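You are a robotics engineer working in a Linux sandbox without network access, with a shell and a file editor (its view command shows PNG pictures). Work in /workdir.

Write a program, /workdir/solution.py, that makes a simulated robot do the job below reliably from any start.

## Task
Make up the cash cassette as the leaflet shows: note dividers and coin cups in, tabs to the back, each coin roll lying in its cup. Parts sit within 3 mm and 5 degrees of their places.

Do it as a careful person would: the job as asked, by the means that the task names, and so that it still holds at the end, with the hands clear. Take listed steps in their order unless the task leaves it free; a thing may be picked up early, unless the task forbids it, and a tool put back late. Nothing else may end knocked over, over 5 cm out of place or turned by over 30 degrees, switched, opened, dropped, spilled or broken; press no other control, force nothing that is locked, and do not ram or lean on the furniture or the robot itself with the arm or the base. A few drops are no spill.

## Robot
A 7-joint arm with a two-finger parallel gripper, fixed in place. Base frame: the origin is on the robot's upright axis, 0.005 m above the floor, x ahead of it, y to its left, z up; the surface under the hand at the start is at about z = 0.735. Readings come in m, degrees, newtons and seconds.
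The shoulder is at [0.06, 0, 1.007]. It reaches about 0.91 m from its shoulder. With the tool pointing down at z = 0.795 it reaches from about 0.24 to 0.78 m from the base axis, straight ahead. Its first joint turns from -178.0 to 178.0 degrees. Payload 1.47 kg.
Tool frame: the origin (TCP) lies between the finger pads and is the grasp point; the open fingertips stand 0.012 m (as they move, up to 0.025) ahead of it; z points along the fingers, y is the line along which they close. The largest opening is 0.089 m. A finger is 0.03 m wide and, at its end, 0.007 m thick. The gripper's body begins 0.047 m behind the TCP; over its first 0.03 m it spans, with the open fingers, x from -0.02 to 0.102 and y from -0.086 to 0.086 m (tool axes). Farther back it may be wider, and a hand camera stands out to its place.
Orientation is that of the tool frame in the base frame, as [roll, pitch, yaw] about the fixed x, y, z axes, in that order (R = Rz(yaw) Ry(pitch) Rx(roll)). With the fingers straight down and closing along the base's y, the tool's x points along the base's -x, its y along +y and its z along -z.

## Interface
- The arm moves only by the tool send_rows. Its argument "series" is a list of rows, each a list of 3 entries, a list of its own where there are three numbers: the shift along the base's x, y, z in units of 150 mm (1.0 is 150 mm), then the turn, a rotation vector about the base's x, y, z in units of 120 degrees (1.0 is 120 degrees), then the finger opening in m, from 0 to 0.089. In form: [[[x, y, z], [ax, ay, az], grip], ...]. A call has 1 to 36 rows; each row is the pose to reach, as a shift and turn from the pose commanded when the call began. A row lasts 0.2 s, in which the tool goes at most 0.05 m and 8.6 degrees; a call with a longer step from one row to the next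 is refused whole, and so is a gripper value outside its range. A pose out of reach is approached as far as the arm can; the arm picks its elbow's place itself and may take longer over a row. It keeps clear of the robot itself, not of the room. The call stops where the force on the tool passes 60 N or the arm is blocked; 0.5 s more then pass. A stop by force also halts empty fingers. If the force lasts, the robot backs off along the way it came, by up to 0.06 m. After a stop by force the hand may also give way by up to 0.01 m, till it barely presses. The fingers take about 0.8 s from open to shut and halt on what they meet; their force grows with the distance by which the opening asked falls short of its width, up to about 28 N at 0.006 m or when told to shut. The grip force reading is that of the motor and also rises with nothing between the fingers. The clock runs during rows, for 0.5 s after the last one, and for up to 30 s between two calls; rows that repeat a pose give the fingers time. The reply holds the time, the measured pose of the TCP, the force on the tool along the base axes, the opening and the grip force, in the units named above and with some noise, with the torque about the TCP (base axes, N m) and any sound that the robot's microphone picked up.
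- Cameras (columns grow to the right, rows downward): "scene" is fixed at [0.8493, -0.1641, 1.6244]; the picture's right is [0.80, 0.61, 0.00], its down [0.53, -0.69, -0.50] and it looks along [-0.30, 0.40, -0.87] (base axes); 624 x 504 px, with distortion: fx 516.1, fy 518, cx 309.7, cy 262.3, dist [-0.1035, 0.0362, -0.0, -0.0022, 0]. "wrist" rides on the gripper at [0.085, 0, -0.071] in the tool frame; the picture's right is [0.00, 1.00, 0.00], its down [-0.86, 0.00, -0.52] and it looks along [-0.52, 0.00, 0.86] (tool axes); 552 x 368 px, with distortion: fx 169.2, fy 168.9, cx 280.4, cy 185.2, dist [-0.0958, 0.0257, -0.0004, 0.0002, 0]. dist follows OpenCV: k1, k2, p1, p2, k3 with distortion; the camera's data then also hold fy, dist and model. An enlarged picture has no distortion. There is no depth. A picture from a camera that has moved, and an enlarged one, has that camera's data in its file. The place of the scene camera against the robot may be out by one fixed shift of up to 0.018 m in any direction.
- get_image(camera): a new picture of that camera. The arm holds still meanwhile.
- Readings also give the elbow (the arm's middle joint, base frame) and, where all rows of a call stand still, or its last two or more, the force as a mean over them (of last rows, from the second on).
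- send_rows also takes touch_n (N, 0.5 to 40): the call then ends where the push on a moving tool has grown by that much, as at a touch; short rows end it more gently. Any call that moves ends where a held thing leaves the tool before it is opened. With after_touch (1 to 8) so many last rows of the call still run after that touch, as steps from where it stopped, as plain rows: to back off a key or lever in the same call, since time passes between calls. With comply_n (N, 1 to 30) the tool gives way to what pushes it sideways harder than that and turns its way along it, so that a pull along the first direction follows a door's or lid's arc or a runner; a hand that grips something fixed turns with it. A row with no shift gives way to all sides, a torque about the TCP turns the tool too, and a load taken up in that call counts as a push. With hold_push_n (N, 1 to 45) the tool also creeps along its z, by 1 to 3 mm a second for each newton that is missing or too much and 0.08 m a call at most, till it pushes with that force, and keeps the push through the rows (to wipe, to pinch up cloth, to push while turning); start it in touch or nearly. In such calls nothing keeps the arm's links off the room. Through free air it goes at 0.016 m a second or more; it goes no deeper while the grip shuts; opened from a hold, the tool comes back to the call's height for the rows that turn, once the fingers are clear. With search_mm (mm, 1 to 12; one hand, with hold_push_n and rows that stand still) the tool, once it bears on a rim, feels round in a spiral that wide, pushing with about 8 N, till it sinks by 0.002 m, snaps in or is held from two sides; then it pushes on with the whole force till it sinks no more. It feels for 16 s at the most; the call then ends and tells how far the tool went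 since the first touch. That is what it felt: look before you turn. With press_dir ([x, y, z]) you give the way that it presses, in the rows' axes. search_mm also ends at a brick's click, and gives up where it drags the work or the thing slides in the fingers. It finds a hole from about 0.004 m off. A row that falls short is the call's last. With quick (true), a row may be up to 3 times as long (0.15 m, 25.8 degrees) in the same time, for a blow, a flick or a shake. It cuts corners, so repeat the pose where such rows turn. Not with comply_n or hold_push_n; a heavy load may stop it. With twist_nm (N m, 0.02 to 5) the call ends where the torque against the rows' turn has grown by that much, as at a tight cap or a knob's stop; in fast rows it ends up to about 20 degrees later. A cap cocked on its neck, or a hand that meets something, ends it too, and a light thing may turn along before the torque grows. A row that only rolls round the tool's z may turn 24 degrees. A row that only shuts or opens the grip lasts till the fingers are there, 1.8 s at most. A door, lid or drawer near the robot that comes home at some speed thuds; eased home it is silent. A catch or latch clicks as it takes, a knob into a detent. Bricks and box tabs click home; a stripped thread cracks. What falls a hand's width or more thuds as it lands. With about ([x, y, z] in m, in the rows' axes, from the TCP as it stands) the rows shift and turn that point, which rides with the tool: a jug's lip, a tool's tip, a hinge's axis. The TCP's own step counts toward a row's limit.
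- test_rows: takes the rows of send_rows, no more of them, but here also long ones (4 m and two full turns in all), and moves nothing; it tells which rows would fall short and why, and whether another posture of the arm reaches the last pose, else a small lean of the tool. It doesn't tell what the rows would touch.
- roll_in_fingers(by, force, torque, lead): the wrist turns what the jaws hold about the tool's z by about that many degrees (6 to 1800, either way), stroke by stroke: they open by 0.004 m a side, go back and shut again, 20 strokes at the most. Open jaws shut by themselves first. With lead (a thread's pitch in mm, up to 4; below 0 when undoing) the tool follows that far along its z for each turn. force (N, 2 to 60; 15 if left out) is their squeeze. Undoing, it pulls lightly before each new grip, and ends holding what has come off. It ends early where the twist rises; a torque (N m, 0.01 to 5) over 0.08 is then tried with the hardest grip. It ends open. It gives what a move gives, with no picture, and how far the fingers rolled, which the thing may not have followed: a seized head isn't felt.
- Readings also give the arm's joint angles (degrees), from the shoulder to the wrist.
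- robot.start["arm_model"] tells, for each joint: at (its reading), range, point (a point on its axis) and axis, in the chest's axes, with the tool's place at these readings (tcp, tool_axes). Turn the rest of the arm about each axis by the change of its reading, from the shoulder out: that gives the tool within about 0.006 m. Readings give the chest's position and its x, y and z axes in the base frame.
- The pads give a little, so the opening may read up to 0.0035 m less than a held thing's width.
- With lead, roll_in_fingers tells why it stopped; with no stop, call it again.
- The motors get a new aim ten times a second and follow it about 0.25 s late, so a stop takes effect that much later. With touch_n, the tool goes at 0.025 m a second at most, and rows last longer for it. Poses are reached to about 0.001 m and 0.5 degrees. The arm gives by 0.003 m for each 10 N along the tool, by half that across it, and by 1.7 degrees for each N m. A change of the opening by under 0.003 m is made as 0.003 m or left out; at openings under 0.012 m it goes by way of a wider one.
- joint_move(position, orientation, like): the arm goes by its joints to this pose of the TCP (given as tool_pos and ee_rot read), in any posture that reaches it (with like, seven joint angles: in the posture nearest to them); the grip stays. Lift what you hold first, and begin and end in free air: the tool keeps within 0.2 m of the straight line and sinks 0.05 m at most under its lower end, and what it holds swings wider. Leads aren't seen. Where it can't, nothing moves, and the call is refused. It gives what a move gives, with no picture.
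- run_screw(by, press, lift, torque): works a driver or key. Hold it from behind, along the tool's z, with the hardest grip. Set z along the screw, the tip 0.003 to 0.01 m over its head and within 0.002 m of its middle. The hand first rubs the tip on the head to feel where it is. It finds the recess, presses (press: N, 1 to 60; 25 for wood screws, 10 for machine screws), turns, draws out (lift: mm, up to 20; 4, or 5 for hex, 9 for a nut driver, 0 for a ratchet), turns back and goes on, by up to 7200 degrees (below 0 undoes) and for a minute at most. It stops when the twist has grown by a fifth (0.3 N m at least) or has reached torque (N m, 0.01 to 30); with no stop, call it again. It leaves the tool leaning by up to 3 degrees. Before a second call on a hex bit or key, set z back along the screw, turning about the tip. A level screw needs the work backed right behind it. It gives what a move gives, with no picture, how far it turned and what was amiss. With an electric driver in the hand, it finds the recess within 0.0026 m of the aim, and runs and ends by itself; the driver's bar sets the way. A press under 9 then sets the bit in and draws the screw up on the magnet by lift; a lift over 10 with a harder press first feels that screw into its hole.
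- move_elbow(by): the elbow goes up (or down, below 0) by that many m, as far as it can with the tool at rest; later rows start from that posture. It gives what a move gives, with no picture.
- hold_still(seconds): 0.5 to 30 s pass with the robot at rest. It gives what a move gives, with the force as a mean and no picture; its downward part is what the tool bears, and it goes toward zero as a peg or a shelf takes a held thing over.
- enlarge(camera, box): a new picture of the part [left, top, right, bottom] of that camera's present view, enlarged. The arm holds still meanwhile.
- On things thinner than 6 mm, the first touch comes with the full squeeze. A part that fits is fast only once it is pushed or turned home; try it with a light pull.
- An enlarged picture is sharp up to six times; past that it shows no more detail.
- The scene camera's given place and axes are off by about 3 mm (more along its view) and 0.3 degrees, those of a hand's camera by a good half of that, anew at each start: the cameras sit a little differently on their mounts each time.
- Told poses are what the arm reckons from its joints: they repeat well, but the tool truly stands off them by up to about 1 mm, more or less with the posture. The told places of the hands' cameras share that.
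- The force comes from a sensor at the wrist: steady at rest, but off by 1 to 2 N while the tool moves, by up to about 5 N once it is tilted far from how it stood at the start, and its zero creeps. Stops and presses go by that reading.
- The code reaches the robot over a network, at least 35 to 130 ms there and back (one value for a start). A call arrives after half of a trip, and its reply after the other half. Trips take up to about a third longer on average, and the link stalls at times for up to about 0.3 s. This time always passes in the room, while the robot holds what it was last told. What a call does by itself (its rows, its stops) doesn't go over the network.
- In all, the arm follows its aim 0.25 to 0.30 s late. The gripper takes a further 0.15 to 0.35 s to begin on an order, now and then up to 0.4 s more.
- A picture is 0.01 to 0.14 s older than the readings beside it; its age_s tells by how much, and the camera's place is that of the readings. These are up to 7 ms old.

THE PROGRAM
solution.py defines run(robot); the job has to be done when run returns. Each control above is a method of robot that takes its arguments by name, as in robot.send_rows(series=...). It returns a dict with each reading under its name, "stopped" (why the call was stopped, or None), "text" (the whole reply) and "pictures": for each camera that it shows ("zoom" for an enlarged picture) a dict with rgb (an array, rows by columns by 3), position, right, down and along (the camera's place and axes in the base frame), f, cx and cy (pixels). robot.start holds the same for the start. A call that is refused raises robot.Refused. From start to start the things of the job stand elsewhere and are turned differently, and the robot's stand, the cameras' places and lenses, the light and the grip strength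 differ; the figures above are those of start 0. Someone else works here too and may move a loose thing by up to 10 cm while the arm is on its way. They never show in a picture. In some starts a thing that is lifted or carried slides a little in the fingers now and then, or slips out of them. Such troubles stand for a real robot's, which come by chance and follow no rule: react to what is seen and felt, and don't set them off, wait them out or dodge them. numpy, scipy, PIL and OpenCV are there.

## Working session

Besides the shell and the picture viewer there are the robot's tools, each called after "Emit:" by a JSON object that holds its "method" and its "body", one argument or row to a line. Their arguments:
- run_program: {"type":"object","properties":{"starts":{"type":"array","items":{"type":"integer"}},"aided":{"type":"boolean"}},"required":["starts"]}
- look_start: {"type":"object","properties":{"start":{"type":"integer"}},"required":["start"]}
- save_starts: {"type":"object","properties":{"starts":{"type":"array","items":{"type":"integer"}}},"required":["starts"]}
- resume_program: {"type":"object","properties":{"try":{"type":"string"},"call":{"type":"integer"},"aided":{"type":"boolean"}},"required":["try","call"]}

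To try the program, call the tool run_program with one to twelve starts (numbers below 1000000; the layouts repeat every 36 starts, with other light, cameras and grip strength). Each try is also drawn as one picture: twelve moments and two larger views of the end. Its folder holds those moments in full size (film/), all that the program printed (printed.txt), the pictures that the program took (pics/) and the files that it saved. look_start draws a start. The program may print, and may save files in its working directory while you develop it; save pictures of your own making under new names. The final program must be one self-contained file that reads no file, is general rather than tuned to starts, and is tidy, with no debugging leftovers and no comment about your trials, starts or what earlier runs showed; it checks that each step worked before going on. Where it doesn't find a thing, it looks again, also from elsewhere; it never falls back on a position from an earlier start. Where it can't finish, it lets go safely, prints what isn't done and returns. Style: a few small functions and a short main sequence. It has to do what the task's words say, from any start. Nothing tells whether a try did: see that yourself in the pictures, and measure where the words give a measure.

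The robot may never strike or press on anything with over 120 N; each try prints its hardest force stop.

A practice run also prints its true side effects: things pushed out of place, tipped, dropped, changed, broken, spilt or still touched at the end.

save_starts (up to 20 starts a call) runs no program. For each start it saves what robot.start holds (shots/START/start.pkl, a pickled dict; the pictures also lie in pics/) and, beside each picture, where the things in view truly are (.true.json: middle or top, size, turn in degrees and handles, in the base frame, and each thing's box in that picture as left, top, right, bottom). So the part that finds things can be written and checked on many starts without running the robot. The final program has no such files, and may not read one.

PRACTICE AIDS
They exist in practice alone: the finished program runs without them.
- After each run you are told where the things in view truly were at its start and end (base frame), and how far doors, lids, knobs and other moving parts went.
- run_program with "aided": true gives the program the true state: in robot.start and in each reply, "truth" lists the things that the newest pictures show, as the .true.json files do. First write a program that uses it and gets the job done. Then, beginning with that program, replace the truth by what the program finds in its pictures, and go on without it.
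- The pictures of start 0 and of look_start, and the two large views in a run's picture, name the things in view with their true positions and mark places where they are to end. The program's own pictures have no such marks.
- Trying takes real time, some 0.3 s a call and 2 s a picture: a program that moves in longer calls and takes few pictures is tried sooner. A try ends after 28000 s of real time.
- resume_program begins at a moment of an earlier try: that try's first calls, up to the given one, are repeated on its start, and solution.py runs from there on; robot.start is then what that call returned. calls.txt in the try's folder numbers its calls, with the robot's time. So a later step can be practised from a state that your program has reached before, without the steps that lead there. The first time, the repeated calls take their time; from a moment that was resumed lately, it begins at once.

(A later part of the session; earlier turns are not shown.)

View /workdir/v/a.png

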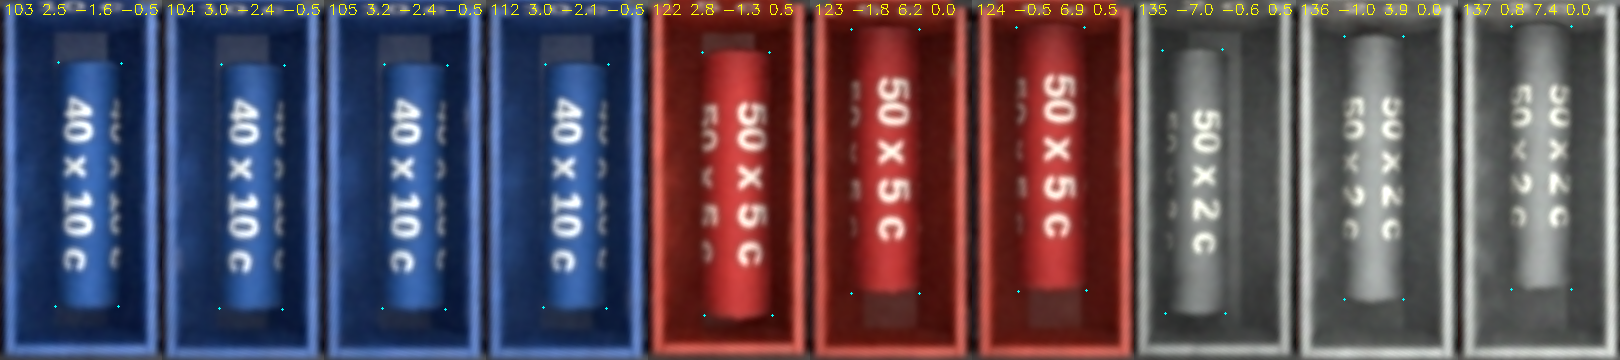

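```bash
cd /workdir && ls && wc -l main.py && grep -n "^def \|^class \|    def " main.py
```

```text
build.sh
col.py
dev.py
e1.py
ed.py
explib.py
fit2.py
fit3.py
fit4.py
fit5.py
fitcas.py
harness.py
kin.py
lg.py
main.py
main_v0.py
main_v1.py
main_v2.py
main_v3.py
main_v4.py
main_v5.py
main_v6.py
mkstate.py
mont.py
pics
pl.py
runs
shapefit.py
shots
slide.py
sm.py
solution.py
start0
state.py
t1.py
t10.py
t11.py
t12.py
t13.py
t14.py
t15.py
t16.py
t17.py
t18.py
t19.py
t2.py
t20.py
t21.py
t22.py
t23.py
t24.py
t25.py
t26.py
t27.py
t28.py
t3.py
t4.py
t5.py
t6.py
t7.py
t8.py
t9.py
touch.py
tum.py
v
x1.py
x2.py
x3.py
x4.py
x5.py
1317 main.py
47:class Trouble(Exception):
51:class Hopeless(Trouble):
57:def shift(x=0.0, y=0.0, z=0.0):
63:def turn(x=0.0, y=0.0, z=0.0):
69:def at_height(pose, z):
73:def apply(pose, points):
77:def unit(vectors):
81:def turn_between(a, b):
85:def close_to(a, b, mm, degrees):
89:def bearing(vector):
93:def wrap(angle):
97:def grid(*axes):
101:class Solid:
104:    def __init__(self, centres, axes, halves):
108:    def of(spans, scale=1.0):
113:    def join(solids):
116:    def at(self, pose, grow=0.0):
120:    def corners(self):
123:    def depth(self, points, eye):
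135:    def gap(self, other, most=30.0):
147:def least_lift(solids, obstacles, margin, heights):
155:def chain(*points):
159:def outline(x0, x1, y0, y1, z):
163:def uprights(xs, ys, z0, z1):
167:class Shape:
171:    def __init__(self, boxes, edges, half, scale, spacing=2.5, middle=0, lookalikes=()):
179:    def edges(self, eye):
184:    def plus(self, other, pose):
192:    def tidy(self, pose):
196:class Roll(Shape):
199:    def __init__(self, diameter, length, scale):
204:    def edges(self, eye):
216:    def tidy(self, pose):
221:def cassette_shape(scale):
241:def cup_shape(scale):
250:class Divider(Shape):
253:    def __init__(self, scale):
261:    def tidy(self, pose):
267:def fingertip(opening):
272:def finger_shape(opening):
284:def hand_solid(opening):
297:def pointing_down(tilt):
303:class Grasp:
311:def pinches(edge, width, depth, offsets, best_tilt, cost, offset_cost=0.05, edge_on=False):
324:def cup_grasps(s):
334:def divider_grasps(s):
346:def roll_grasps(roll):
354:class Thing:
368:    def solid(self, grow=0.0):
371:    def resembles(self, other):
375:def make_parts(s):
377:    def seats(x, y, z, sides=(0, 180)):
393:def sample(image, pixels):
401:def ramp(values, low, high):
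405:def camera_pose(picture):
411:class Light:
414:    def __init__(self):
417:    def balance(self, view):
421:    def measure(self, view, cassette):
428:class View:
431:    def __init__(self, picture, camera, hand, light):
439:    def project(self, points):
443:    def at_height(self, pixels, z):
447:    def shows(self, points, blockers):
454:    def hsv(self):
458:    def likeness(self, colour, pixels=None):
469:    def silhouette(self, solid):
476:    def pixels_on(self, solid):
482:    def across_edges(self, points, directions, reach):
495:def edge_evidence(shape, pose, views, blockers, axes, reach):
510:def best_jump(contrast, slopes, free):
523:def nearest_edges(contrast):
533:def fit(shape, pose, views, freedom, blockers=(), axes=np.eye(3), searches=()):
555:def prominence(thing, pose, views, others):
569:def shade_of(thing, views):
579:def roll_in_cup(shape, seat, view, room):
581:    def tones(points):
584:    def brightness(places, inset):
589:    def best_of(places):
603:def cover(shape, places, turns, view, likeness):
613:def upright_guesses(shape, view, likeness, z, count=3):
629:def area_covered(half, places, turns, view, patch):
638:def tumbled_guesses(shape, views, patches, near, table):
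655:def heading(tool):
660:def stretch(tool):
667:def in_reach(tool, margin=0):
671:def drawn_in(tool):
676:def between(a, b, step):
686:class Arm:
689:    def __init__(self, robot):
695:    def read(self, reply):
700:    def follow(self, poses, **options):
713:    def way(self, goals, step):
717:    def move(self, *goals, step=40):
721:    def rise_to(self, z):
725:    def creep(self, goal, step=5, touch=6):
730:    def twisted(self):
733:    def grip(self, opening):
737:    def swing_to(self, tool):
744:    def looking_down(self, eye):
748:    def picture(self, box):
754:    def look_from(self, eye, box=WIDE):
758:    def calibrate(self, eyes):
774:def spot_cassette(view):
788:def seek_cassette(arm):
800:def unscaled(pose):
804:def facing_out(place):
810:class Match:
816:    def merit(self):
819:    def __gt__(self, other):
822:    def fair(self):
825:    def sure(self):
829:class Desk:
832:    def __init__(self, arm):
853:    def measure_cassette(self):
868:    def survey(self, parts, views):
885:    def others(self, thing):
888:    def obstacles(self, but=None):
891:    def seats(self, part):
894:    def stands(self, part):
909:    def near_seat(self, part, pose, mm, degrees):
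912:    def seated(self, part):
916:    def in_cup(self, part, pose):
919:    def fallen(self, part, pose):
922:    def behind_leaflet(self, pose):
926:    def room_for(self, part, pose):
935:    def note(self, thing, match):
944:    def match(self, thing, pose, views, freedom, **options):
954:    def rematch(self, thing, pose, views, freedom=RESTING, search=ABOUT_Z, **options):
959:    def best_match(self, thing, guesses, views, freedom):
964:    def patch(self, thing, view):
969:    def guesses(self, thing, views):
979:    def match_tumbled(self, part, near, views):
989:    def track(self, views, but):
1001:    def make_ready(self):
1007:    def overview(self):
1013:    def look_at(self, pose, aside, beyond):
1024:    def examine(self, thing, guess):
1043:    def look_into_cup(self, roll):
1054:    def search(self, thing, views):
1059:    def locate(self, thing):
1066:    def inspect(self, part):
1083:class Plan:
1094:def release_opening(grasp):
1098:def doubt(part, grasp):
1103:def plan_move(desk, part, start, goals, final):
1125:def plan_step(desk, part, start, stands):
1142:def travel(arm, desk, stops, load=None):
1154:def check_hold(arm, grasp):
1159:def check_unmoved(arm, desk, part):
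1170:def pick(arm, desk, part, plan):
1189:def take_aim(arm, desk, part, plan):
1204:def lower(arm, z, slack):
1213:def set_down(arm, desk, part, plan):
1231:def carry(arm, desk, part, plan):
1250:def let_go(arm, desk):
1257:def centre_roll(arm, desk, roll):
1279:def move_part(arm, desk, part):
1292:def install(arm, desk, part, attempts=10):
1306:def run(robot):
```

```bash
cd /workdir && sed -n 1,56p main.py && sed -n 190,392p main.py
```

```text
"""Make up the cash cassette: note dividers, then coin cups, then coin rolls.

Things are found by colour and measured by fitting their edges in the hand camera's pictures.
Lengths are in mm, angles in degrees, poses are 4x4 matrices in the robot's base frame.
A thing's own axes are x to the right, y to the back and z up.
"""
import copy
import functools
import itertools
from dataclasses import dataclass

import cv2
import numpy as np
from numpy.linalg import inv, norm
from scipy.spatial.transform import Rotation

# Left to right as in the leaflet: name, colour, shade, roll diameter, roll length.
# The shade is the hue of a warm colour (yellow, orange, red) or the brightness of a plain one (grey, white).
COINS = [("2 euro", "purple", 0, 26.2, 56.0), ("1 euro", "warm", 45, 23.7, 59.3),
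         ("50 cent", "green", 0, 24.7, 96.2), ("20 cent", "warm", 23, 22.7, 86.6),
         ("10 cent", "blue", 0, 20.2, 78.2), ("5 cent", "warm", 3, 21.7, 84.5),
         ("2 cent", "plain", 0.5, 19.2, 84.5), ("1 cent", "plain", 0.9, 16.7, 84.5)]
# Hue, its spread and the least saturation.
HUES = {"purple": (266, 26, 0.22), "warm": (21, 44, 0.47), "green": (126, 27, 0.25),
        "blue": (217, 22, 0.28), "teal": (176, 23, 0.25)}
SHOULDER = np.array([60.0, 0.0, 1007.0])
LONGEST_STRETCH = 645
CAMERA_TILT = 31
WIDE, NEAR = [80, 0, 480, 266], [115, 90, 445, 310]
TABLE_GUESS = 740
CASSETTE_MIDDLE = 30
CLEAR_HEIGHT = 130
# Offsets from a seat, to the right and to the back, at which a part is tried in turn.
ON_MIDDLE_WALL = (0, -7)
NUDGES = [(0, 0), (0, 0), (-1.2, -0.8), (1.2, 0.8), (1.2, -0.8), (-1.2, 0.8)]
DIVIDER_NUDGES = [(0, -0.7), ON_MIDDLE_WALL, (0, -2), (0, -3.5), (0, 1.5), (1.3, -1), (-1.3, -1)]
# How freely a fit may shift (mm), turn (degrees) and resize (fraction) a thing.
RESTING = (20, 20, 0.1, 0.02, 0.02, 20, 0)
LOOSE = (20, 20, 5, 4, 4, 20, 0)
HELD = (5, 0.15, 5, 0.2, 5, 0.2, 0)
ACROSS = (0, 0.15, 0, 0.2, 0, 0.2, 0)
UNSIZED = (30, 30, 15, 0, 0, 20, 0.05)
# A turn and the two shifts across its axis: a fit may jump in these before it settles.
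ABOUT_X, ABOUT_Y, ABOUT_Z = [1, 2, 3], [0, 2, 4], [0, 1, 5]


class Trouble(Exception):
    """A step did not go as planned."""


class Hopeless(Trouble):
    """Trying again at once would not help."""


# ---------------------------------------------------------------- geometry

        return both

    def tidy(self, pose):
        return pose


class Roll(Shape):
    """A cylinder along y, whose outline depends on the viewpoint."""

    def __init__(self, diameter, length, scale):
        r, end = diameter / 2, length / 2
        boxes = [(-r, r, -end, end, -0.6 * r, 0.6 * r), (-0.6 * r, 0.6 * r, -end, end, -r, r)]
        super().__init__(boxes, [], (r, end, r), scale, lookalikes=[shift(y=-14), shift(y=14)])

    def edges(self, eye):
        r, end = self.half[:2]
        facing = np.arctan2(eye[2], eye[0])
        side = np.arccos(min(1.0, r / np.hypot(eye[0], eye[2])))
        sides = grid((facing - side, facing + side), np.linspace(2 - end, end - 2, 30))
        ends = grid(facing + side * np.linspace(-0.7, 0.7, 14), (0.4 - end, end - 0.4))
        ends[:, 0] += np.pi * (eye[1] * np.sign(ends[:, 1]) > end)
        angle, y = np.vstack([sides, ends]).T
        around = np.c_[-np.sin(angle), 0 * y, np.cos(angle)]
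        around[:len(sides)] = 0, 1, 0
        return np.c_[r * np.cos(angle), y, r * np.sin(angle)], around

    def tidy(self, pose):
        """The same pose, spun about the roll's axis so that z points up."""
        return pose @ turn(y=np.degrees(np.arctan2(pose[2, 0], pose[2, 2])))


def cassette_shape(scale):
    boxes = [(-210, 210, -97, 97, 0, 6), (-210, 210, 91, 97, 0, 55), (-210, 210, -97, -89, 0, 24.5),
             (-210, 210, 19, 25, 0, 24.5)]
    edges = outline(-210, 210, -97, 97, 1) + outline(-202, 202, 25, 91, 6)
    edges += outline(-202, 202, -89.7, 19, 24.7) + chain((-202, 25, 24.5), (202, 25, 24.5))
    edges += chain((-210, 25, 24.5), (-210, -97, 24.5), (210, -97, 24.5), (210, 25, 24.5))
    for x, y in ((210, 97), (202, 91)):
        edges += chain((-x, 25, 26), (-x, 25, 55), (-x, y, 55), (x, y, 55), (x, 25, 55), (x, 25, 26))
    for x in (-206, 206):
        boxes += [(x - 4, x + 4, -97, 25, 0, 24.5), (x - 4, x + 4, 25, 97, 0, 55)]
    for x in range(-153, 154, 51):
        boxes.append((x - 2, x + 2, -89, 19, 0, 18.5))
        edges += outline(x - 2, x + 2, -88, 18, 18.5)
    for x, y in grid((-106.9, -97.1, -4.9, 4.9, 97.1, 106.9), (30, 86)):
        boxes.append((x - 2.5, x + 2.5, y - 5, y + 5, 0, 24))
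        edges += outline(x - 2.5, x + 2.5, y - 5, y + 5, 24)
    lookalikes = [shift(x * scale) @ turn(z=side) for x, side in grid((0, -51, 51), (0, 180))[1:]]
    return Shape(boxes, edges, (210, 97, 0), scale, spacing=4.5, middle=CASSETTE_MIDDLE, lookalikes=lookalikes)


def cup_shape(scale):
    boxes = [(-23, 23, -53.5, 53.5, -15, -11), (-23, -20, -53.5, 53.5, -15, 15), (20, 23, -53.5, 53.5, -15, 15),
             (-23, 23, -53.5, -50.5, -15, 15), (-23, 23, 50.5, 53.5, -15, 15), (-18, 18, 50.5, 53.5, 14, 33)]
    edges = outline(-22.9, 22.9, -53.4, 53.4, 15) + outline(-20.1, 20.1, -50.6, 50.6, 15)
    edges += outline(-23, 23, -53.5, 53.5, -14) + outline(-17.8, 17.8, 50.6, 53.4, 32.8)
    edges += uprights((-23, 23), (-53.5, 53.5), -14, 15) + uprights((-18, 18), (50.6, 53.4), 15, 32)
    return Shape(boxes, edges, (23, 53.5, 15), scale, lookalikes=[turn(z=180)])


class Divider(Shape):
    """A plate with cut top corners and a bevelled foot."""

    def __init__(self, scale):
        profile = [(-32, -33), (-32, 26), (-23, 35), (23, 35), (32, 26), (32, -33)]
        boxes = [(-2, 2, -32, 32, -35, 26), (-2, 2, -27.5, 27.5, 0, 30.5), (-2, 2, -23, 23, 0, 35)]
        edges = [((-2, y, z), (2, y, z)) for y, z in profile[1:-1]] * 3 + [((0, -31, -35), (0, 31, -35))]
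        for x in (-2, 2):
            edges += chain(*[(x, y, z) for y, z in profile])
        super().__init__(boxes, edges, (2, 32, 35), scale, spacing=1.7)

    def tidy(self, pose):
        """The pose, made level if it lies nearly flat."""
        lean = np.degrees(np.cross(pose[:3, 0], [0, 0, np.copysign(1, pose[2, 0])]))
        return pose @ turn(*lean @ pose[:3, :3]) if norm(lean) < 3 else pose


def fingertip(opening):
    """How far the fingertips stand ahead of the TCP; they swing on 55 mm links."""
    return np.sqrt(55 ** 2 - (opening / 2 - 9) ** 2) - 30


def finger_shape(opening):
    """The fingers' outline as the hand camera sees it, in the tool's axes."""
    tip, edges = fingertip(opening), []
    for side in (-1, 1):
        pad, back, plate = side * (opening / 2 + np.array([0.3, 7, 13.4]))
        edges += [((15.8, back, tip - 4), (15.8, back, tip - 16)), ((15.2, pad, tip - 1.5), (15.2, back, tip - 1.5)),
                  ((12, pad, tip), (-12, pad, tip)), ((-15.8, pad, tip - 4), (-15.8, pad, tip - 30)),
                  ((9, plate, tip - 15), (9, plate, tip - 37))]
    return Shape([], edges, (0, 0, 0), 1.0, spacing=0.8)


@functools.cache
def hand_solid(opening):
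    """Fingers, links, body, camera and wrist, in the tool's axes."""
    boxes = [(-22, 22, -53, 53, -80, -47), (-38, 38, -53, 53, -200, -80),
             (66, 104, -15, 15, -95, -47), (-100, 100, -100, 100, -290, -200)]
    tip = fingertip(opening)
    finger = [(13, 0, 7, 4, 0), (16, 0, 7, 44, 3), (9.5, 7, 13.5, 44, 7), (15, 2, 22, 62, 42), (8, 2, 42, 100, 56)]
    for side, (x, y0, y1, z0, z1) in itertools.product((-1, 1), finger):
        boxes.append((-x, x, side * (opening / 2 + y0), side * (opening / 2 + y1), tip - z0, tip - z1))
    return Solid.of(boxes)


# ---------------------------------------------------------------- parts and their grasps

def pointing_down(tilt):
    """Tool axes with the fingers closing along x and leaning by tilt towards y, the camera on the y side."""
    return turn(x=tilt) @ turn(z=90) @ turn(x=180)


@dataclass(eq=False)
class Grasp:
    tool: np.ndarray
    width: float
    depth: float
    cost: float
    edge_on: bool = False


def pinches(edge, width, depth, offsets, best_tilt, cost, offset_cost=0.05, edge_on=False):
    """Grasps reaching depth below the y axis of the frame edge, at many tilts and from both sides."""
    grasps = []
    for side, tilt, offset in itertools.product((0, 180), (-45, -30, -15, 0, 15, 30, 38, 45, 52, 58, 66), offsets):
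        lean = np.radians(tilt)
        corner = 12 * abs(np.sin(lean)) + 4 - 4 * np.cos(lean)
        tip = shift(0, offset + np.clip(tilt / 4, -8, 8), corner - depth)
        tool = edge @ turn(z=side) @ tip @ pointing_down(tilt) @ shift(z=-fingertip(width))
        awkward = abs(tilt - best_tilt) / 15 + abs(offset) * offset_cost
        grasps.append(Grasp(tool, width, depth, cost + awkward, edge_on))
    return grasps


def cup_grasps(s):
    """Round the body, or by a side wall, the front wall or the tab."""
    along = np.array([0, -12, 12, -24, 24]) * s
    grasps = pinches(shift(z=15 * s), 46 * s, 10, along, 15, 2)
    for x in (-21.5 * s, 21.5 * s):
        grasps += pinches(shift(x, 0, 15 * s), 3 * s, 14 * s, along, 30, 0)
    grasps += pinches(shift(0, -52 * s, 15 * s) @ turn(z=90), 3 * s, 12, (0,), 0, 4)
    return grasps + pinches(shift(0, 52 * s, 33 * s) @ turn(z=90), 3 * s, 15 * s, (0, -8, 8), 0, 5)


def divider_grasps(s):
    """By the faces, best from the top; or by two opposite edges, for one that has fallen over."""
    grasps = pinches(shift(z=35 * s), 4 * s, 28, (0, -8, -16, -23), 30, 0, edge_on=True)
    for angle in (90, 180, 270):
        grasps += pinches(turn(x=angle) @ shift(z=33 * s), 4 * s, 26, (0, -14, 14), 30, 5, edge_on=True)
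    for face in (-90, 90):
        for depth, cost in ((7, 3), (3.2, 6)):
            grasps += pinches(turn(y=face) @ turn(z=90), 64 * s, depth, (0, -11, 11, -22, 22), 0, cost)
            grasps += pinches(turn(y=face), 70 * s, depth, (0, -9, 9, -18, 18), 0, cost + 1)
    return grasps


def roll_grasps(roll):
    """By the sides, or by the ends if it is short enough."""
    r, end = roll.half[:2]
    grasps = pinches(shift(z=r), 2 * r, r + 5.5, (0, -6, 6, -12, 12), 0, 0, offset_cost=0.3)
    return grasps + (pinches(shift(z=r) @ turn(z=90), 2 * end, r + 4, (0,), 0, 8) if end < 41 else [])


@dataclass(eq=False)
class Thing:
    """rest is its middle's height over the table, seats are its right poses in the cassette's axes,
    misses are the grasps that have failed on it. Unless it is found, pose is only where it was last."""
    name: str
    colour: str
    shape: Shape
    rest: float
    seats: list = ()
    grasps: list = ()
    shade: float = 0
    misses: tuple = ()
    pose: np.ndarray = None
    found: bool = False

    def solid(self, grow=0.0):
        return self.shape.solid.at(self.pose, grow)

    def resembles(self, other):
        return HUES.get(self.colour) == HUES.get(other.colour)


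def make_parts(s):
    """The dividers, cups and rolls at scale s, each in the leaflet's order."""
    def seats(x, y, z, sides=(0, 180)):
        return [shift(x * s, y * s, (z - CASSETTE_MIDDLE) * s) @ turn(z=side) for side in sides]

    plate, cup = (Divider(s), 39 * s), (cup_shape(s), 15 * s)
    on_plate, on_cup, cups, rolls = divider_grasps(s), cup_grasps(s), [], []
    dividers = [Thing(f"note divider {k + 2}", "teal", *plate, seats(102 * k, 58, 41), on_plate) for k in (-1, 0, 1)]
    for k, (name, colour, shade, diameter, length) in enumerate(COINS):
        x, roll = 51 * (k - 3.5), Roll(diameter, length, s)
        cups.append(Thing(f"{name} cup", colour, *cup, seats(x, -35, 21, sides=(0,)), on_cup, shade))
        rolls.append(Thing(f"{name} roll", colour, roll, roll.half[0], seats(x, -35, 10 + diameter / 2),
                           roll_grasps(roll), shade))
    return dividers, cups, rolls


# ---------------------------------------------------------------- vision
```

```bash
cd /workdir && sed -n 575,602p main.py; sed -n 652,772p main.py; sed -n 885,935p main.py; sed -n 1000,1317p main.py
```

```text
        values.append(view.hsv[0 if thing.colour in HUES else 2, pixels[:, 1], pixels[:, 0]])
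    return np.median(np.concatenate(values))


def roll_in_cup(shape, seat, view, room):
    """A roll's pose against its seat, where it shows as a brighter, lettered patch; None if the cup is empty."""
    def tones(points):
        return sample(view.tone, view.project(apply(seat, points)))

    def brightness(places, inset):
        x, y, z = (rim * [1 - inset / r, 1 - 1.5 * np.sign(inset) / end, 1]).T
        aside, along, skew = places.T[..., None]
        return tones(np.dstack([x + aside - np.radians(skew) * y, y + along, z + 0 * along])).max(2)

    def best_of(places):
        rise = [brightness(places, inner) - brightness(places, outer) for inner, outer in ((1.5, -1.5), (4, -0.5))]
        return places[np.tanh(2 * np.hstack(rise)).mean(1).argmax()]

    r, end = shape.half[:2]
    unlettered = np.outer((-end, end), np.linspace(0.65, 0.95, 12)).ravel()
    rim = np.vstack([grid((-r, r), unlettered, (0,)), grid(np.linspace(-0.5, 0.5, 12) * r, (-end, end), (0.9 * r,))])
    x, y, _ = best_of(grid(np.arange(-8, 8, 0.25), np.arange(end - room, room - end, 0.25), (0,)))
    x, y, angle = best_of(grid(x + np.arange(-3, 3, 0.25), (y,), np.arange(-9, 9.5, 0.5)))
    top = [x, y, 0] + grid(np.linspace(-0.7, 0.7, 12) * r, np.linspace(-0.6, 0.6, 50) * end, (0.7 * r,))
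    lettering = np.percentile(norm(tones(top + [0, 1, 0]) - tones(top - [0, 1, 0]), axis=1), 90)
    return shift(x, y) @ turn(z=angle) if lettering > 0.16 else None



# ---------------------------------------------------------------- the arm

def heading(tool):
    """The tool's turn about the vertical, from the one that has the camera on the far side."""
    return wrap(bearing(tool[:3, 1]) - bearing(tool[:3, 3] - SHOULDER) + 90)


def stretch(tool):
    """About how far the wrist is from the shoulder."""
    along = tool[:3, 2]
    flange = tool[:3, 3] - 247 * along - SHOULDER
    return norm(flange - 76 * unit(flange - (flange @ along) * along))


def in_reach(tool, margin=0):
    return 230 + margin < stretch(tool) < LONGEST_STRETCH - margin and abs(heading(tool)) < 135 and tool[2, 2] < -0.35


def drawn_in(tool):
    """The pose, moved level towards the shoulder if it is too far out."""
    return shift(*unit((SHOULDER - tool[:3, 3])[:2]) * 1.1 * max(0, stretch(tool) - LONGEST_STRETCH)) @ tool


def between(a, b, step):
    """Poses on the straight way from a to b, turning the way round that keeps the wrist in its range."""
    places = [pose[:3, 3] for pose in (a, b)]
    spin = heading(b) - heading(a) + wrap(bearing(places[1] - SHOULDER) - bearing(places[0] - SHOULDER))
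    lean = turn_between(a, turn(z=-spin) @ b)
    count = int(max(norm(places[1] - places[0]) / step, (abs(spin) + norm(lean)) / 7.5)) + 1
    return [shift(*places[0] + t * (places[1] - places[0])) @ turn(z=t * spin) @ turn(*t * lean) @ shift(*-places[0]) @ a
            for t in np.arange(1, count + 1) / count]


class Arm:
    """Moves the hand and takes pictures with its camera."""

    def __init__(self, robot):
        self.robot, self.correction, self.light = robot, np.eye(4), Light()
        self.read(robot.start)
        self.aim, self.opening = self.pose, min(self.width, 89)
        self.mount = inv(self.pose) @ camera_pose(robot.start["pictures"]["wrist"])

    def read(self, reply):
        self.pose = shift(*np.array(reply["tool_pos"]) * 1000)
        self.pose[:3, :3] = Rotation.from_euler("xyz", reply["ee_rot"], degrees=True).as_matrix()
        self.width, self.joints = reply["gripper_width"] * 1000, reply["joint angles"]

    def follow(self, poses, **options):
        """Go through the poses; False if the arm was stopped on the way."""
        for first in range(0, len(poses), 20):
            rows = [[((pose[:3, 3] - self.aim[:3, 3]) / 150).tolist(), (turn_between(self.aim, pose) / 120).tolist(),
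                     self.opening / 1000] for pose in poses[first:first + 20]]
            reply = self.robot.send_rows(series=rows, **options)
            self.read(reply)
            if reply["stopped"] or "out of reach" in reply["text"]:
                self.aim = self.pose
                return False
            self.aim = poses[first + len(rows) - 1]
        return True

    def way(self, goals, step):
        stops = [drawn_in(pose) for a, b in chain(self.aim, *goals) for pose in between(a, b, step) + [b]]
        return [pose for a, b in chain(self.aim, *stops) for pose in between(a, b, 48)]

    def move(self, *goals, step=40):
        if not self.follow(self.way(goals, step)) or not close_to(self.pose, self.aim, 5, 3):
            raise Trouble("the arm was stopped on its way")

    def rise_to(self, z):
        if self.aim[2, 3] < z - 1:
            self.follow(self.way([at_height(self.aim, z)], 25))

    def creep(self, goal, step=5, touch=6):
        """Go slowly and stop at a touch; returns how far from the goal it ended."""
        self.follow(between(self.aim, goal, step), touch_n=touch)
        return norm(self.aim[:3, 3] - goal[:3, 3])

    def twisted(self):
        return self.joints[5] < 0 or abs(self.joints[2]) > 35 or abs(self.joints[4]) > 90

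    def grip(self, opening):
        self.opening = min(opening, 89)
        self.follow([self.aim])

    def swing_to(self, tool):
        """Go by the joints, to the posture with the elbow up and the wrist in the middle of its range."""
        angles = Rotation.from_matrix(tool[:3, :3]).as_euler("xyz", degrees=True)
        self.read(self.robot.joint_move(position=(tool[:3, 3] / 1000).tolist(), orientation=angles.tolist(),
                                        like=[bearing(tool[:3, 3] - SHOULDER), -20, 0, 130, 0, 40, 0]))
        self.aim = tool if close_to(self.pose, tool, 2, 1) else self.pose

    def looking_down(self, eye):
        """The tool's pose that has the camera at this pose's origin, with its y axis up in the picture."""
        return eye @ pointing_down(CAMERA_TILT) @ shift(*-self.mount[:3, 3])

    def picture(self, box):
        picture = self.robot.enlarge(camera="wrist", box=box)["pictures"]["zoom"]
        self.pose = camera_pose(picture) @ inv(self.mount)
        hand = hand_solid(round(self.width)).at(self.pose, 0.5)
        return View(picture, camera_pose(picture) @ self.correction, hand, self.light)

    def look_from(self, eye, box=WIDE):
        self.move(self.looking_down(eye))
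        return self.picture(box)

    def calibrate(self, eyes):
        """Correct the camera's place on the hand by where it sees the fingers."""
        self.opening = 40
        for eye in eyes:
            view = self.look_from(eye, NEAR)
            view.hand = Solid.of([])
            seen, support = fit(finger_shape(self.width), self.pose, [view], (5, 5, 5, 0, 0, 0, 0),
                                axes=view.axes.T, searches=([0, 1, 2],) * 3)
            if support > 0.8:
                self.correction = self.correction @ shift(*view.axes @ (self.pose - seen)[:3, 3])
                return
        raise Trouble("the hand camera does not show the fingers clearly")


# ---------------------------------------------------------------- the desk
    def others(self, thing):
        return [other for other in [self.cassette] + self.parts if other.found and other is not thing]

    def obstacles(self, but=None):
        return Solid.join(self.fixed + self.rack + [other.solid() for other in self.others(but)])

    def seats(self, part):
        return [self.cassette.pose @ seat for seat in part.seats]

    def stands(self, part):
        """Lists of free poses for putting a part down to take it anew, the best list first. They are where the cups
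        stood; a divider, which can't stand on its foot, also goes across two ribs, on its side edge or else flat."""
        s, sides = self.scale, [turn(z=side) for side in (0, 90, -90, 180)]
        places = [at_height(place, self.table) for place in self.cup_places]
        stances = [[shift(z=part.rest) @ side for side in sides]]
        if part in self.dividers:
            ribs = self.cassette.pose @ shift(0, -35 * s, (18.5 - CASSETTE_MIDDLE) * s)
            places = [ribs @ shift(x * s) for x in (25.5, -76.5, 127.5)] + places
            stances = [[shift(z=32 * s) @ side @ turn(x=tip) @ shift(z=3.5 * s) for side in sides[1:3] for tip in (90, -90)],
                       [shift(z=2 * s) @ side @ turn(y=tip) for side in sides for tip in (90, -90)]]
        loose = Solid.join(self.fixed[:1] + [other.solid() for other in self.others(part) if other in self.parts])
        return [[place @ stance for place in places for stance in alike if part.shape.solid.at(place @ stance).gap(loose) > 8]
                for alike in stances]

    def near_seat(self, part, pose, mm, degrees):
        return any(close_to(pose, seat, mm, degrees) for seat in self.seats(part))

    def seated(self, part):
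        x, y, z = apply(inv(self.seats(part)[0]), part.pose[:3, 3])
        return part.found and self.near_seat(part, part.pose, 4, 5) and np.hypot(x, y) < (2 if part in self.rolls else 3)

    def in_cup(self, part, pose):
        return part in self.rolls and (abs(apply(inv(self.seats(part)[0]), pose[:3, 3])) < (25, 30, 12)).all()

    def fallen(self, part, pose):
        return part in self.dividers and not any(close_to(pose, slot, 8, 8) for slot in self.slots + self.seats(part))

    def behind_leaflet(self, pose):
        x, y, _ = apply(inv(self.leaflet), pose[:3, 3])
        return y > 20 and abs(x) < 200 + y / 3

    def room_for(self, part, pose):
        """From 0 to 1, how well the part could lie in the open there, with all else where it is."""
        others, body = self.others(part), part.shape.solid.at(pose)
        if (self.in_cup(part, pose) or self.behind_leaflet(pose)
                or any(other.shape is part.shape and close_to(other.pose, pose, 20, 360) for other in others)):
            return 0.0
        solids = self.fixed[1:] + [other.solid() for other in others] + ([] if part in self.dividers else self.rack)
        return ramp(body.gap(Solid.join(solids), 0), -8, -4)

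    def note(self, thing, match):

    def make_ready(self):
        """Raise the hand over the things, and unwind the wrist if need be."""
        self.arm.rise_to(self.table + (220 if self.arm.twisted() else CLEAR_HEIGHT))
        if self.arm.twisted():
            self.arm.swing_to(self.arm.looking_down(self.middle @ shift(0, -100, 330)))

    def overview(self):
        self.arm.opening = 89
        ahead = shift(*SHOULDER[:2], self.middle[2, 3]) @ turn(z=bearing(self.middle[:3, 3] - SHOULDER) - 90)
        spots = (110, 430, -25), (-110, 430, -25), (-300, 400, 0), (-150, 620, 0), (170, 620, 0), (320, 400, 0)
        return [self.arm.look_from(ahead @ shift(x, y, 350) @ turn(x=lean)) for x, y, lean in spots]

    def look_at(self, pose, aside, beyond):
        """A close picture of a place, from as near the spot asked for as the arm and the leaflet allow."""
        self.make_ready()
        self.arm.opening = 89
        for y in sorted(range(-400, 200, 10), key=lambda y: abs(y - beyond)):
            lean = np.clip(-np.degrees(np.arctan2(y, 240)) - 16, -35, 15)
            eye = at_height(facing_out(pose[:3, 3]), self.table + 240) @ shift(aside, y) @ turn(x=lean)
            if in_reach(self.arm.looking_down(eye), margin=30) and (inv(self.leaflet) @ eye)[1, 3] < -50:
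                return self.arm.look_from(eye)
        raise Hopeless("it is out of reach")

    def examine(self, thing, guess):
        """Look for a thing from two sides of a guess, and from two more if that leaves a doubt."""
        freedom = RESTING if thing is self.cassette else LOOSE
        views = [self.look_at(guess, aside, -70) for aside in (-90, 90)]
        self.track(views, but=thing)
        match = max(self.match(thing, guess, views, freedom), self.best_match(thing, [guess], views, freedom))
        if not match.sure() or self.fallen(thing, match.pose):
            views += [self.look_at(guess, 0, beyond) for beyond in (70, -170)]
            guesses = [match.pose] + self.guesses(thing, views)
            match = self.best_match(thing, guesses, views, freedom)
            for near in [guess] + guesses[:2]:
                if not match.sure() and thing is not self.cassette:
                    match = max(match, self.match_tumbled(thing, near, views))
        if self.fallen(thing, match.pose):
            match = max(self.rematch(thing, match.pose @ turn(x=angle), views, LOOSE, ABOUT_X, axes=match.pose[:3, :3])
                        for angle in (0, 90, 180, 270))
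        self.note(thing, match)
        return thing.found

    def look_into_cup(self, roll):
        """Measure a roll against its cup, from straight above."""
        view, cup = self.look_at(self.seats(roll)[0], 0, 0), self.cup_of[roll]
        self.note(self.cassette, self.rematch(self.cassette, self.cassette.pose, [view]))
        seat = self.match(cup, self.seats(cup)[0], [view], RESTING).pose @ inv(cup.seats[0]) @ roll.seats[0]
        offset = roll_in_cup(roll.shape, seat, view, 51 * self.scale)
        roll.found = self.cassette.found and offset is not None
        if roll.found:
            roll.pose = self.seats(roll)[0] @ offset
        return roll.found

    def search(self, thing, views):
        """Look closely at the places that are most like the thing in these views."""
        matches = [self.best_match(thing, [guess], views, RESTING) for guess in self.guesses(thing, views)]
        return any(self.examine(thing, match.pose) for match in sorted(matches, reverse=True)[:3])

    def locate(self, thing):
        """Look for a thing where it was, and failing that wherever an overview shows its colour."""
        return (self.in_cup(thing, thing.pose) and self.look_into_cup(thing)
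                or self.examine(thing, thing.pose)
                or thing in self.rolls and self.look_into_cup(thing)
                or self.search(thing, self.overview()))

    def inspect(self, part):
        """Measure a part from close by, and find whatever else has turned out to be moved."""
        if not self.cassette.found:
            self.locate(self.cassette)
        expected = self.others(part)
        self.locate(part)
        for thing in expected:
            if not thing.found:
                self.locate(thing)
        for thing in (self.cassette, part):
            if not thing.found:
                raise Hopeless(f"the {thing.name} is not in sight")


# ---------------------------------------------------------------- planning

@dataclass
class Plan:
    """How to take a part and where to; drop is how far over its goal the fingers have to let go.
    It is final if the goal is the part's seat."""
    grasp: Grasp
    opening: float
    goal: np.ndarray
    drop: float
    cost: float
    final: bool


def release_opening(grasp):
    return max(12.5, grasp.width + 3.4)


def doubt(part, grasp):
    """The grasp's cost, raised for each one like it that has failed."""
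    return grasp.cost + 4 * sum(close_to(grasp.tool, miss.tool, 15, 25) for miss in part.misses)


def plan_move(desk, part, start, goals, final):
    """The plan whose grasp has the most room both at the start and at one of the goals, or None."""
    best, others = None, desk.obstacles(but=part)
    everything = Solid.join([others, part.shape.solid.at(start)])
    drops, margin = np.arange(0.5, 26 if part in desk.rolls else 7), 1 if final else 3
    for cost, grasp in sorted(((doubt(part, grasp), grasp) for grasp in part.grasps), key=lambda pair: pair[0]):
        tool = start @ grasp.tool
        if best and cost >= best.cost or not in_reach(tool):
            continue
        openings = np.clip(grasp.width + np.array([4, 6, 9, 12, 16]), 12.5, 89)
        room, opening = max((hand_solid(o).at(tool).gap(everything, 6), o) for o in openings)
        room = min(room, hand_solid(grasp.width).at(tool).gap(others, 6))
        cost += (6 - room) ** 2 / 5 + (not in_reach(tool, margin=5))
        for goal in goals:
            if room > (0.5 if part in desk.dividers else -2) and in_reach(goal @ grasp.tool):
                drop = least_lift([hand_solid(release_opening(grasp)).at(goal @ grasp.tool)], others, margin, drops)
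                total = np.inf if drop is None else cost + drop / 5
                if total < (best.cost if best else np.inf):
                    best = Plan(grasp, opening, goal, drop, total, final)
    return best


def plan_step(desk, part, start, stands):
    """A move to the part's seat, or else to a stand from which there is a way on by ever better ones; or None."""
    if plan := plan_move(desk, part, start, desk.seats(part), final=True):
        return plan
    plans = []
    for rank, goals in enumerate(stands):
        while plan := plan_move(desk, part, start, goals, final=False):
            if onward := plan_step(desk, part, plan.goal, stands[:rank]):
                plan.cost += onward.cost
                plans.append(plan)
                break
            goals = [goal for goal in goals if goal is not plan.goal]
    return min(plans, key=lambda plan: plan.cost, default=None)


# ---------------------------------------------------------------- the job

def travel(arm, desk, stops, load=None):
    """Go up, over everything by way of the stops, and stay above the last one."""
    moving = Solid.join([hand_solid(round(arm.width) if load else arm.opening)] + ([load] if load else []))
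    level = [at_height(pose, desk.table) for pose in (arm.aim, *stops)]
    swept = [moving.at(pose) for a, b in chain(*level) for pose in [a] + between(a, b, 20)]
    height = desk.table + (least_lift(swept, desk.obstacles(), 20, range(30 if load else CLEAR_HEIGHT, 250, 5)) or 250)
    way = [at_height(pose, height) for pose in level]
    if arm.aim[2, 3] < height:
        arm.move(way[0], step=12 if load else 40)
    arm.move(*way[1:], step=28 if load else 40)


def check_hold(arm, grasp):
    if not grasp.width - min(3.5, 0.6 * grasp.width) < arm.width < grasp.width + 3:
        raise Trouble("it is not between the fingers")


def check_unmoved(arm, desk, part):
    views = [arm.picture(NEAR)]
    if part in desk.dividers:
        match = desk.match(part, part.pose, views, ACROSS, axes=arm.pose[:3, :3])
    else:
        match = desk.rematch(part, part.pose, views)
    there = match.prominence > 0.2 and (match.support > 0.35 or part in desk.dividers)
    if not there or not close_to(match.pose, part.pose, 6.5, 6):
        raise Trouble("it has been moved")


def pick(arm, desk, part, plan):
    """Come down to just above the part, see that it is still there, grip it and draw it out."""
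    tool = part.pose @ plan.grasp.tool
    way_out = unit([0, 0, 1] - tool[2, 1] * tool[:3, 1])
    hover = shift(*way_out * (plan.grasp.depth + 8)) @ tool
    desk.make_ready()
    arm.opening = plan.opening
    travel(arm, desk, [hover])
    blocked = arm.creep(hover) > 3
    check_unmoved(arm, desk, part)
    part.misses += (plan.grasp,)
    if blocked or arm.creep(tool, step=3) > 3:
        raise Trouble("the fingers met something on the way down")
    arm.grip(plan.grasp.width - 10 if plan.grasp.width > 30 else 0)
    check_hold(arm, plan.grasp)
    part.found, part.misses = False, ()
    arm.move(hover, step=10)


def take_aim(arm, desk, part, plan):
    """See how the part sits in the fingers and where the cassette is; returns the tool's aim for the goal."""
    check_hold(arm, plan.grasp)
    view, goal, pose = arm.picture(NEAR), plan.goal, arm.pose @ inv(plan.grasp.tool)
    if part in desk.cups:
        pose = desk.rematch(part, pose, [view], HELD, ABOUT_Y, axes=arm.pose[:3, :3]).pose
    else:
        pose = desk.match(part, pose, [view], ACROSS, axes=arm.pose[:3, :3]).pose
    if plan.final:
        view.hand = Solid.join([view.hand, part.shape.solid.at(pose, 0.7)])
        desk.note(desk.cassette, desk.rematch(desk.cassette, desk.cassette.pose, [view]))
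        goal = min(desk.seats(part), key=lambda seat: norm(turn_between(seat, plan.goal)))
    return goal @ inv(pose) @ arm.aim


def lower(arm, z, slack):
    """Go down to this height, and on after a touch that only guides the part; returns how far above it that ended."""
    for attempt in range(3):
        before, short = arm.aim[2, 3] - z, arm.creep(at_height(arm.aim, z), step=2.5)
        if short < slack or before - short < 1:
            break
    return short


def set_down(arm, desk, part, plan):
    """Aim and lower the part till it goes in; where it stops short, try a little to each side.
    Standing a divider on the middle wall shows how far down it has slid in the fingers."""
    above, slack = arm.aim[2, 3], max(3, 7 - plan.drop)
    for nudge in DIVIDER_NUDGES if plan.grasp.edge_on else NUDGES:
        aim = shift(*desk.cassette.pose[:3, :2] @ nudge) @ take_aim(arm, desk, part, plan)
        if not desk.cassette.found:
            break
        arm.move(at_height(aim, above))
        short = lower(arm, aim[2, 3] + plan.drop, slack)
        if short < slack or not plan.final:
            return True
        if nudge == ON_MIDDLE_WALL:
            slack = max(slack, short - 12)
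        arm.rise_to(above)
    return False


def carry(arm, desk, part, plan):
    """Take the part to the plan's goal, or back to where it was if it doesn't go in there."""
    origin, load = part.pose @ plan.grasp.tool, part.shape.solid.at(inv(plan.grasp.tool))
    stops = [plan.goal @ plan.grasp.tool]
    if plan.final and part not in desk.cups:
        stops.insert(0, shift(*-115 * desk.cassette.pose[:3, 1]) @ stops[0])
    travel(arm, desk, stops, load)
    entry = least_lift([part.shape.solid.at(plan.goal)], desk.obstacles(), 3, range(0, 90, 2)) or 0
    arm.creep(shift(z=max(entry, plan.drop) + 5) @ stops[-1])
    if not set_down(arm, desk, part, plan):
        travel(arm, desk, stops[:-1] + [origin], load)
        lower(arm, origin[2, 3], 7)
        arm.grip(release_opening(plan.grasp))
        raise Trouble("it does not go in")
    check_hold(arm, plan.grasp)
    arm.grip(release_opening(plan.grasp))
    part.pose, part.found = plan.goal, True


def let_go(arm, desk):
    """Lower whatever is in the fingers till it rests on something, and open them."""
    if arm.width > arm.opening + 1:
        arm.creep(at_height(arm.aim, desk.table + 15), step=2)
        arm.grip(max(arm.width + 6, 12.5))


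def centre_roll(arm, desk, roll):
    """Slide a roll to the middle of its cup. The fingertips straddle a thick roll. Deep in the cup, on a thin one,
    there is room only for shut fingers, which rub it to and fro so that it slides rather than rolls."""
    seat, radius, others = desk.seats(roll)[0], roll.shape.half[0], desk.obstacles(but=roll)
    offset = apply(inv(seat), roll.pose[:3, 3])[:2]
    if radius > 11 * desk.scale:
        opening, places = 12.5, [(-0.5 * offset[0], 0)]
    else:
        opening, places = 0, [(x, -4 * (-1) ** k) for k, x in enumerate(np.linspace(offset[0], 0, 6))] + [(0, -1)]
    touches = sorted(pinches(seat @ shift(*offset, radius), opening, 0, (0,), 0, 0), key=lambda touch: touch.cost)
    tool = min((touch.tool for touch in touches),
               key=lambda tool: (not in_reach(tool, margin=5), hand_solid(opening).at(tool).gap(others) < -3))
    desk.make_ready()
    arm.grip(opening)
    travel(arm, desk, [tool])
    arm.creep(shift(z=12) @ tool)
    if not 0.5 < arm.creep(shift(z=-7) @ tool, step=1, touch=3) < 14:
        raise Trouble("the fingertips do not find its top")
    way = [shift(*seat[:2, :2] @ (place - offset), -5) @ arm.aim for place in [offset, *places]]
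    arm.follow(arm.way(way + [shift(z=12) @ way[-1]], 2))


def move_part(arm, desk, part):
    plan = plan_step(desk, part, part.pose, desk.stands(part))
    if not plan:
        raise Hopeless("there is no room to grasp it")
    try:
        pick(arm, desk, part, plan)
        carry(arm, desk, part, plan)
    finally:
        let_go(arm, desk)
        if not part.found:
            part.pose = at_height(arm.pose @ inv(plan.grasp.tool), part.pose[2, 3])


def install(arm, desk, part, attempts=10):
    """Look at the part and move it, till it is seen to sit in its place."""
    for attempt in range(attempts + 1):
        try:
            desk.inspect(part)
            if desk.seated(part) or attempt == attempts:
                return
            (centre_roll if desk.in_cup(part, part.pose) else move_part)(arm, desk, part)
        except Hopeless as trouble:
            return print(f"{part.name}: {trouble}")
        except (Trouble, arm.robot.Refused) as trouble:
            print(f"{part.name}: {trouble}")


def run(robot):
    arm = Arm(robot)
    try:
        desk = Desk(arm)
    except (Trouble, robot.Refused) as trouble:
        return print(f"Nothing is done: {trouble}")
    for part in desk.parts * 2:
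        if desk.seated(desk.cup_of[part]) if part in desk.rolls else not desk.seated(part):
            install(arm, desk, part)
    arm.rise_to(desk.table + 220)
    left = [part.name for part in desk.parts if not desk.seated(part)]
    print("Not done: " + ", ".join(left) if left else "The cassette is made up.")
```

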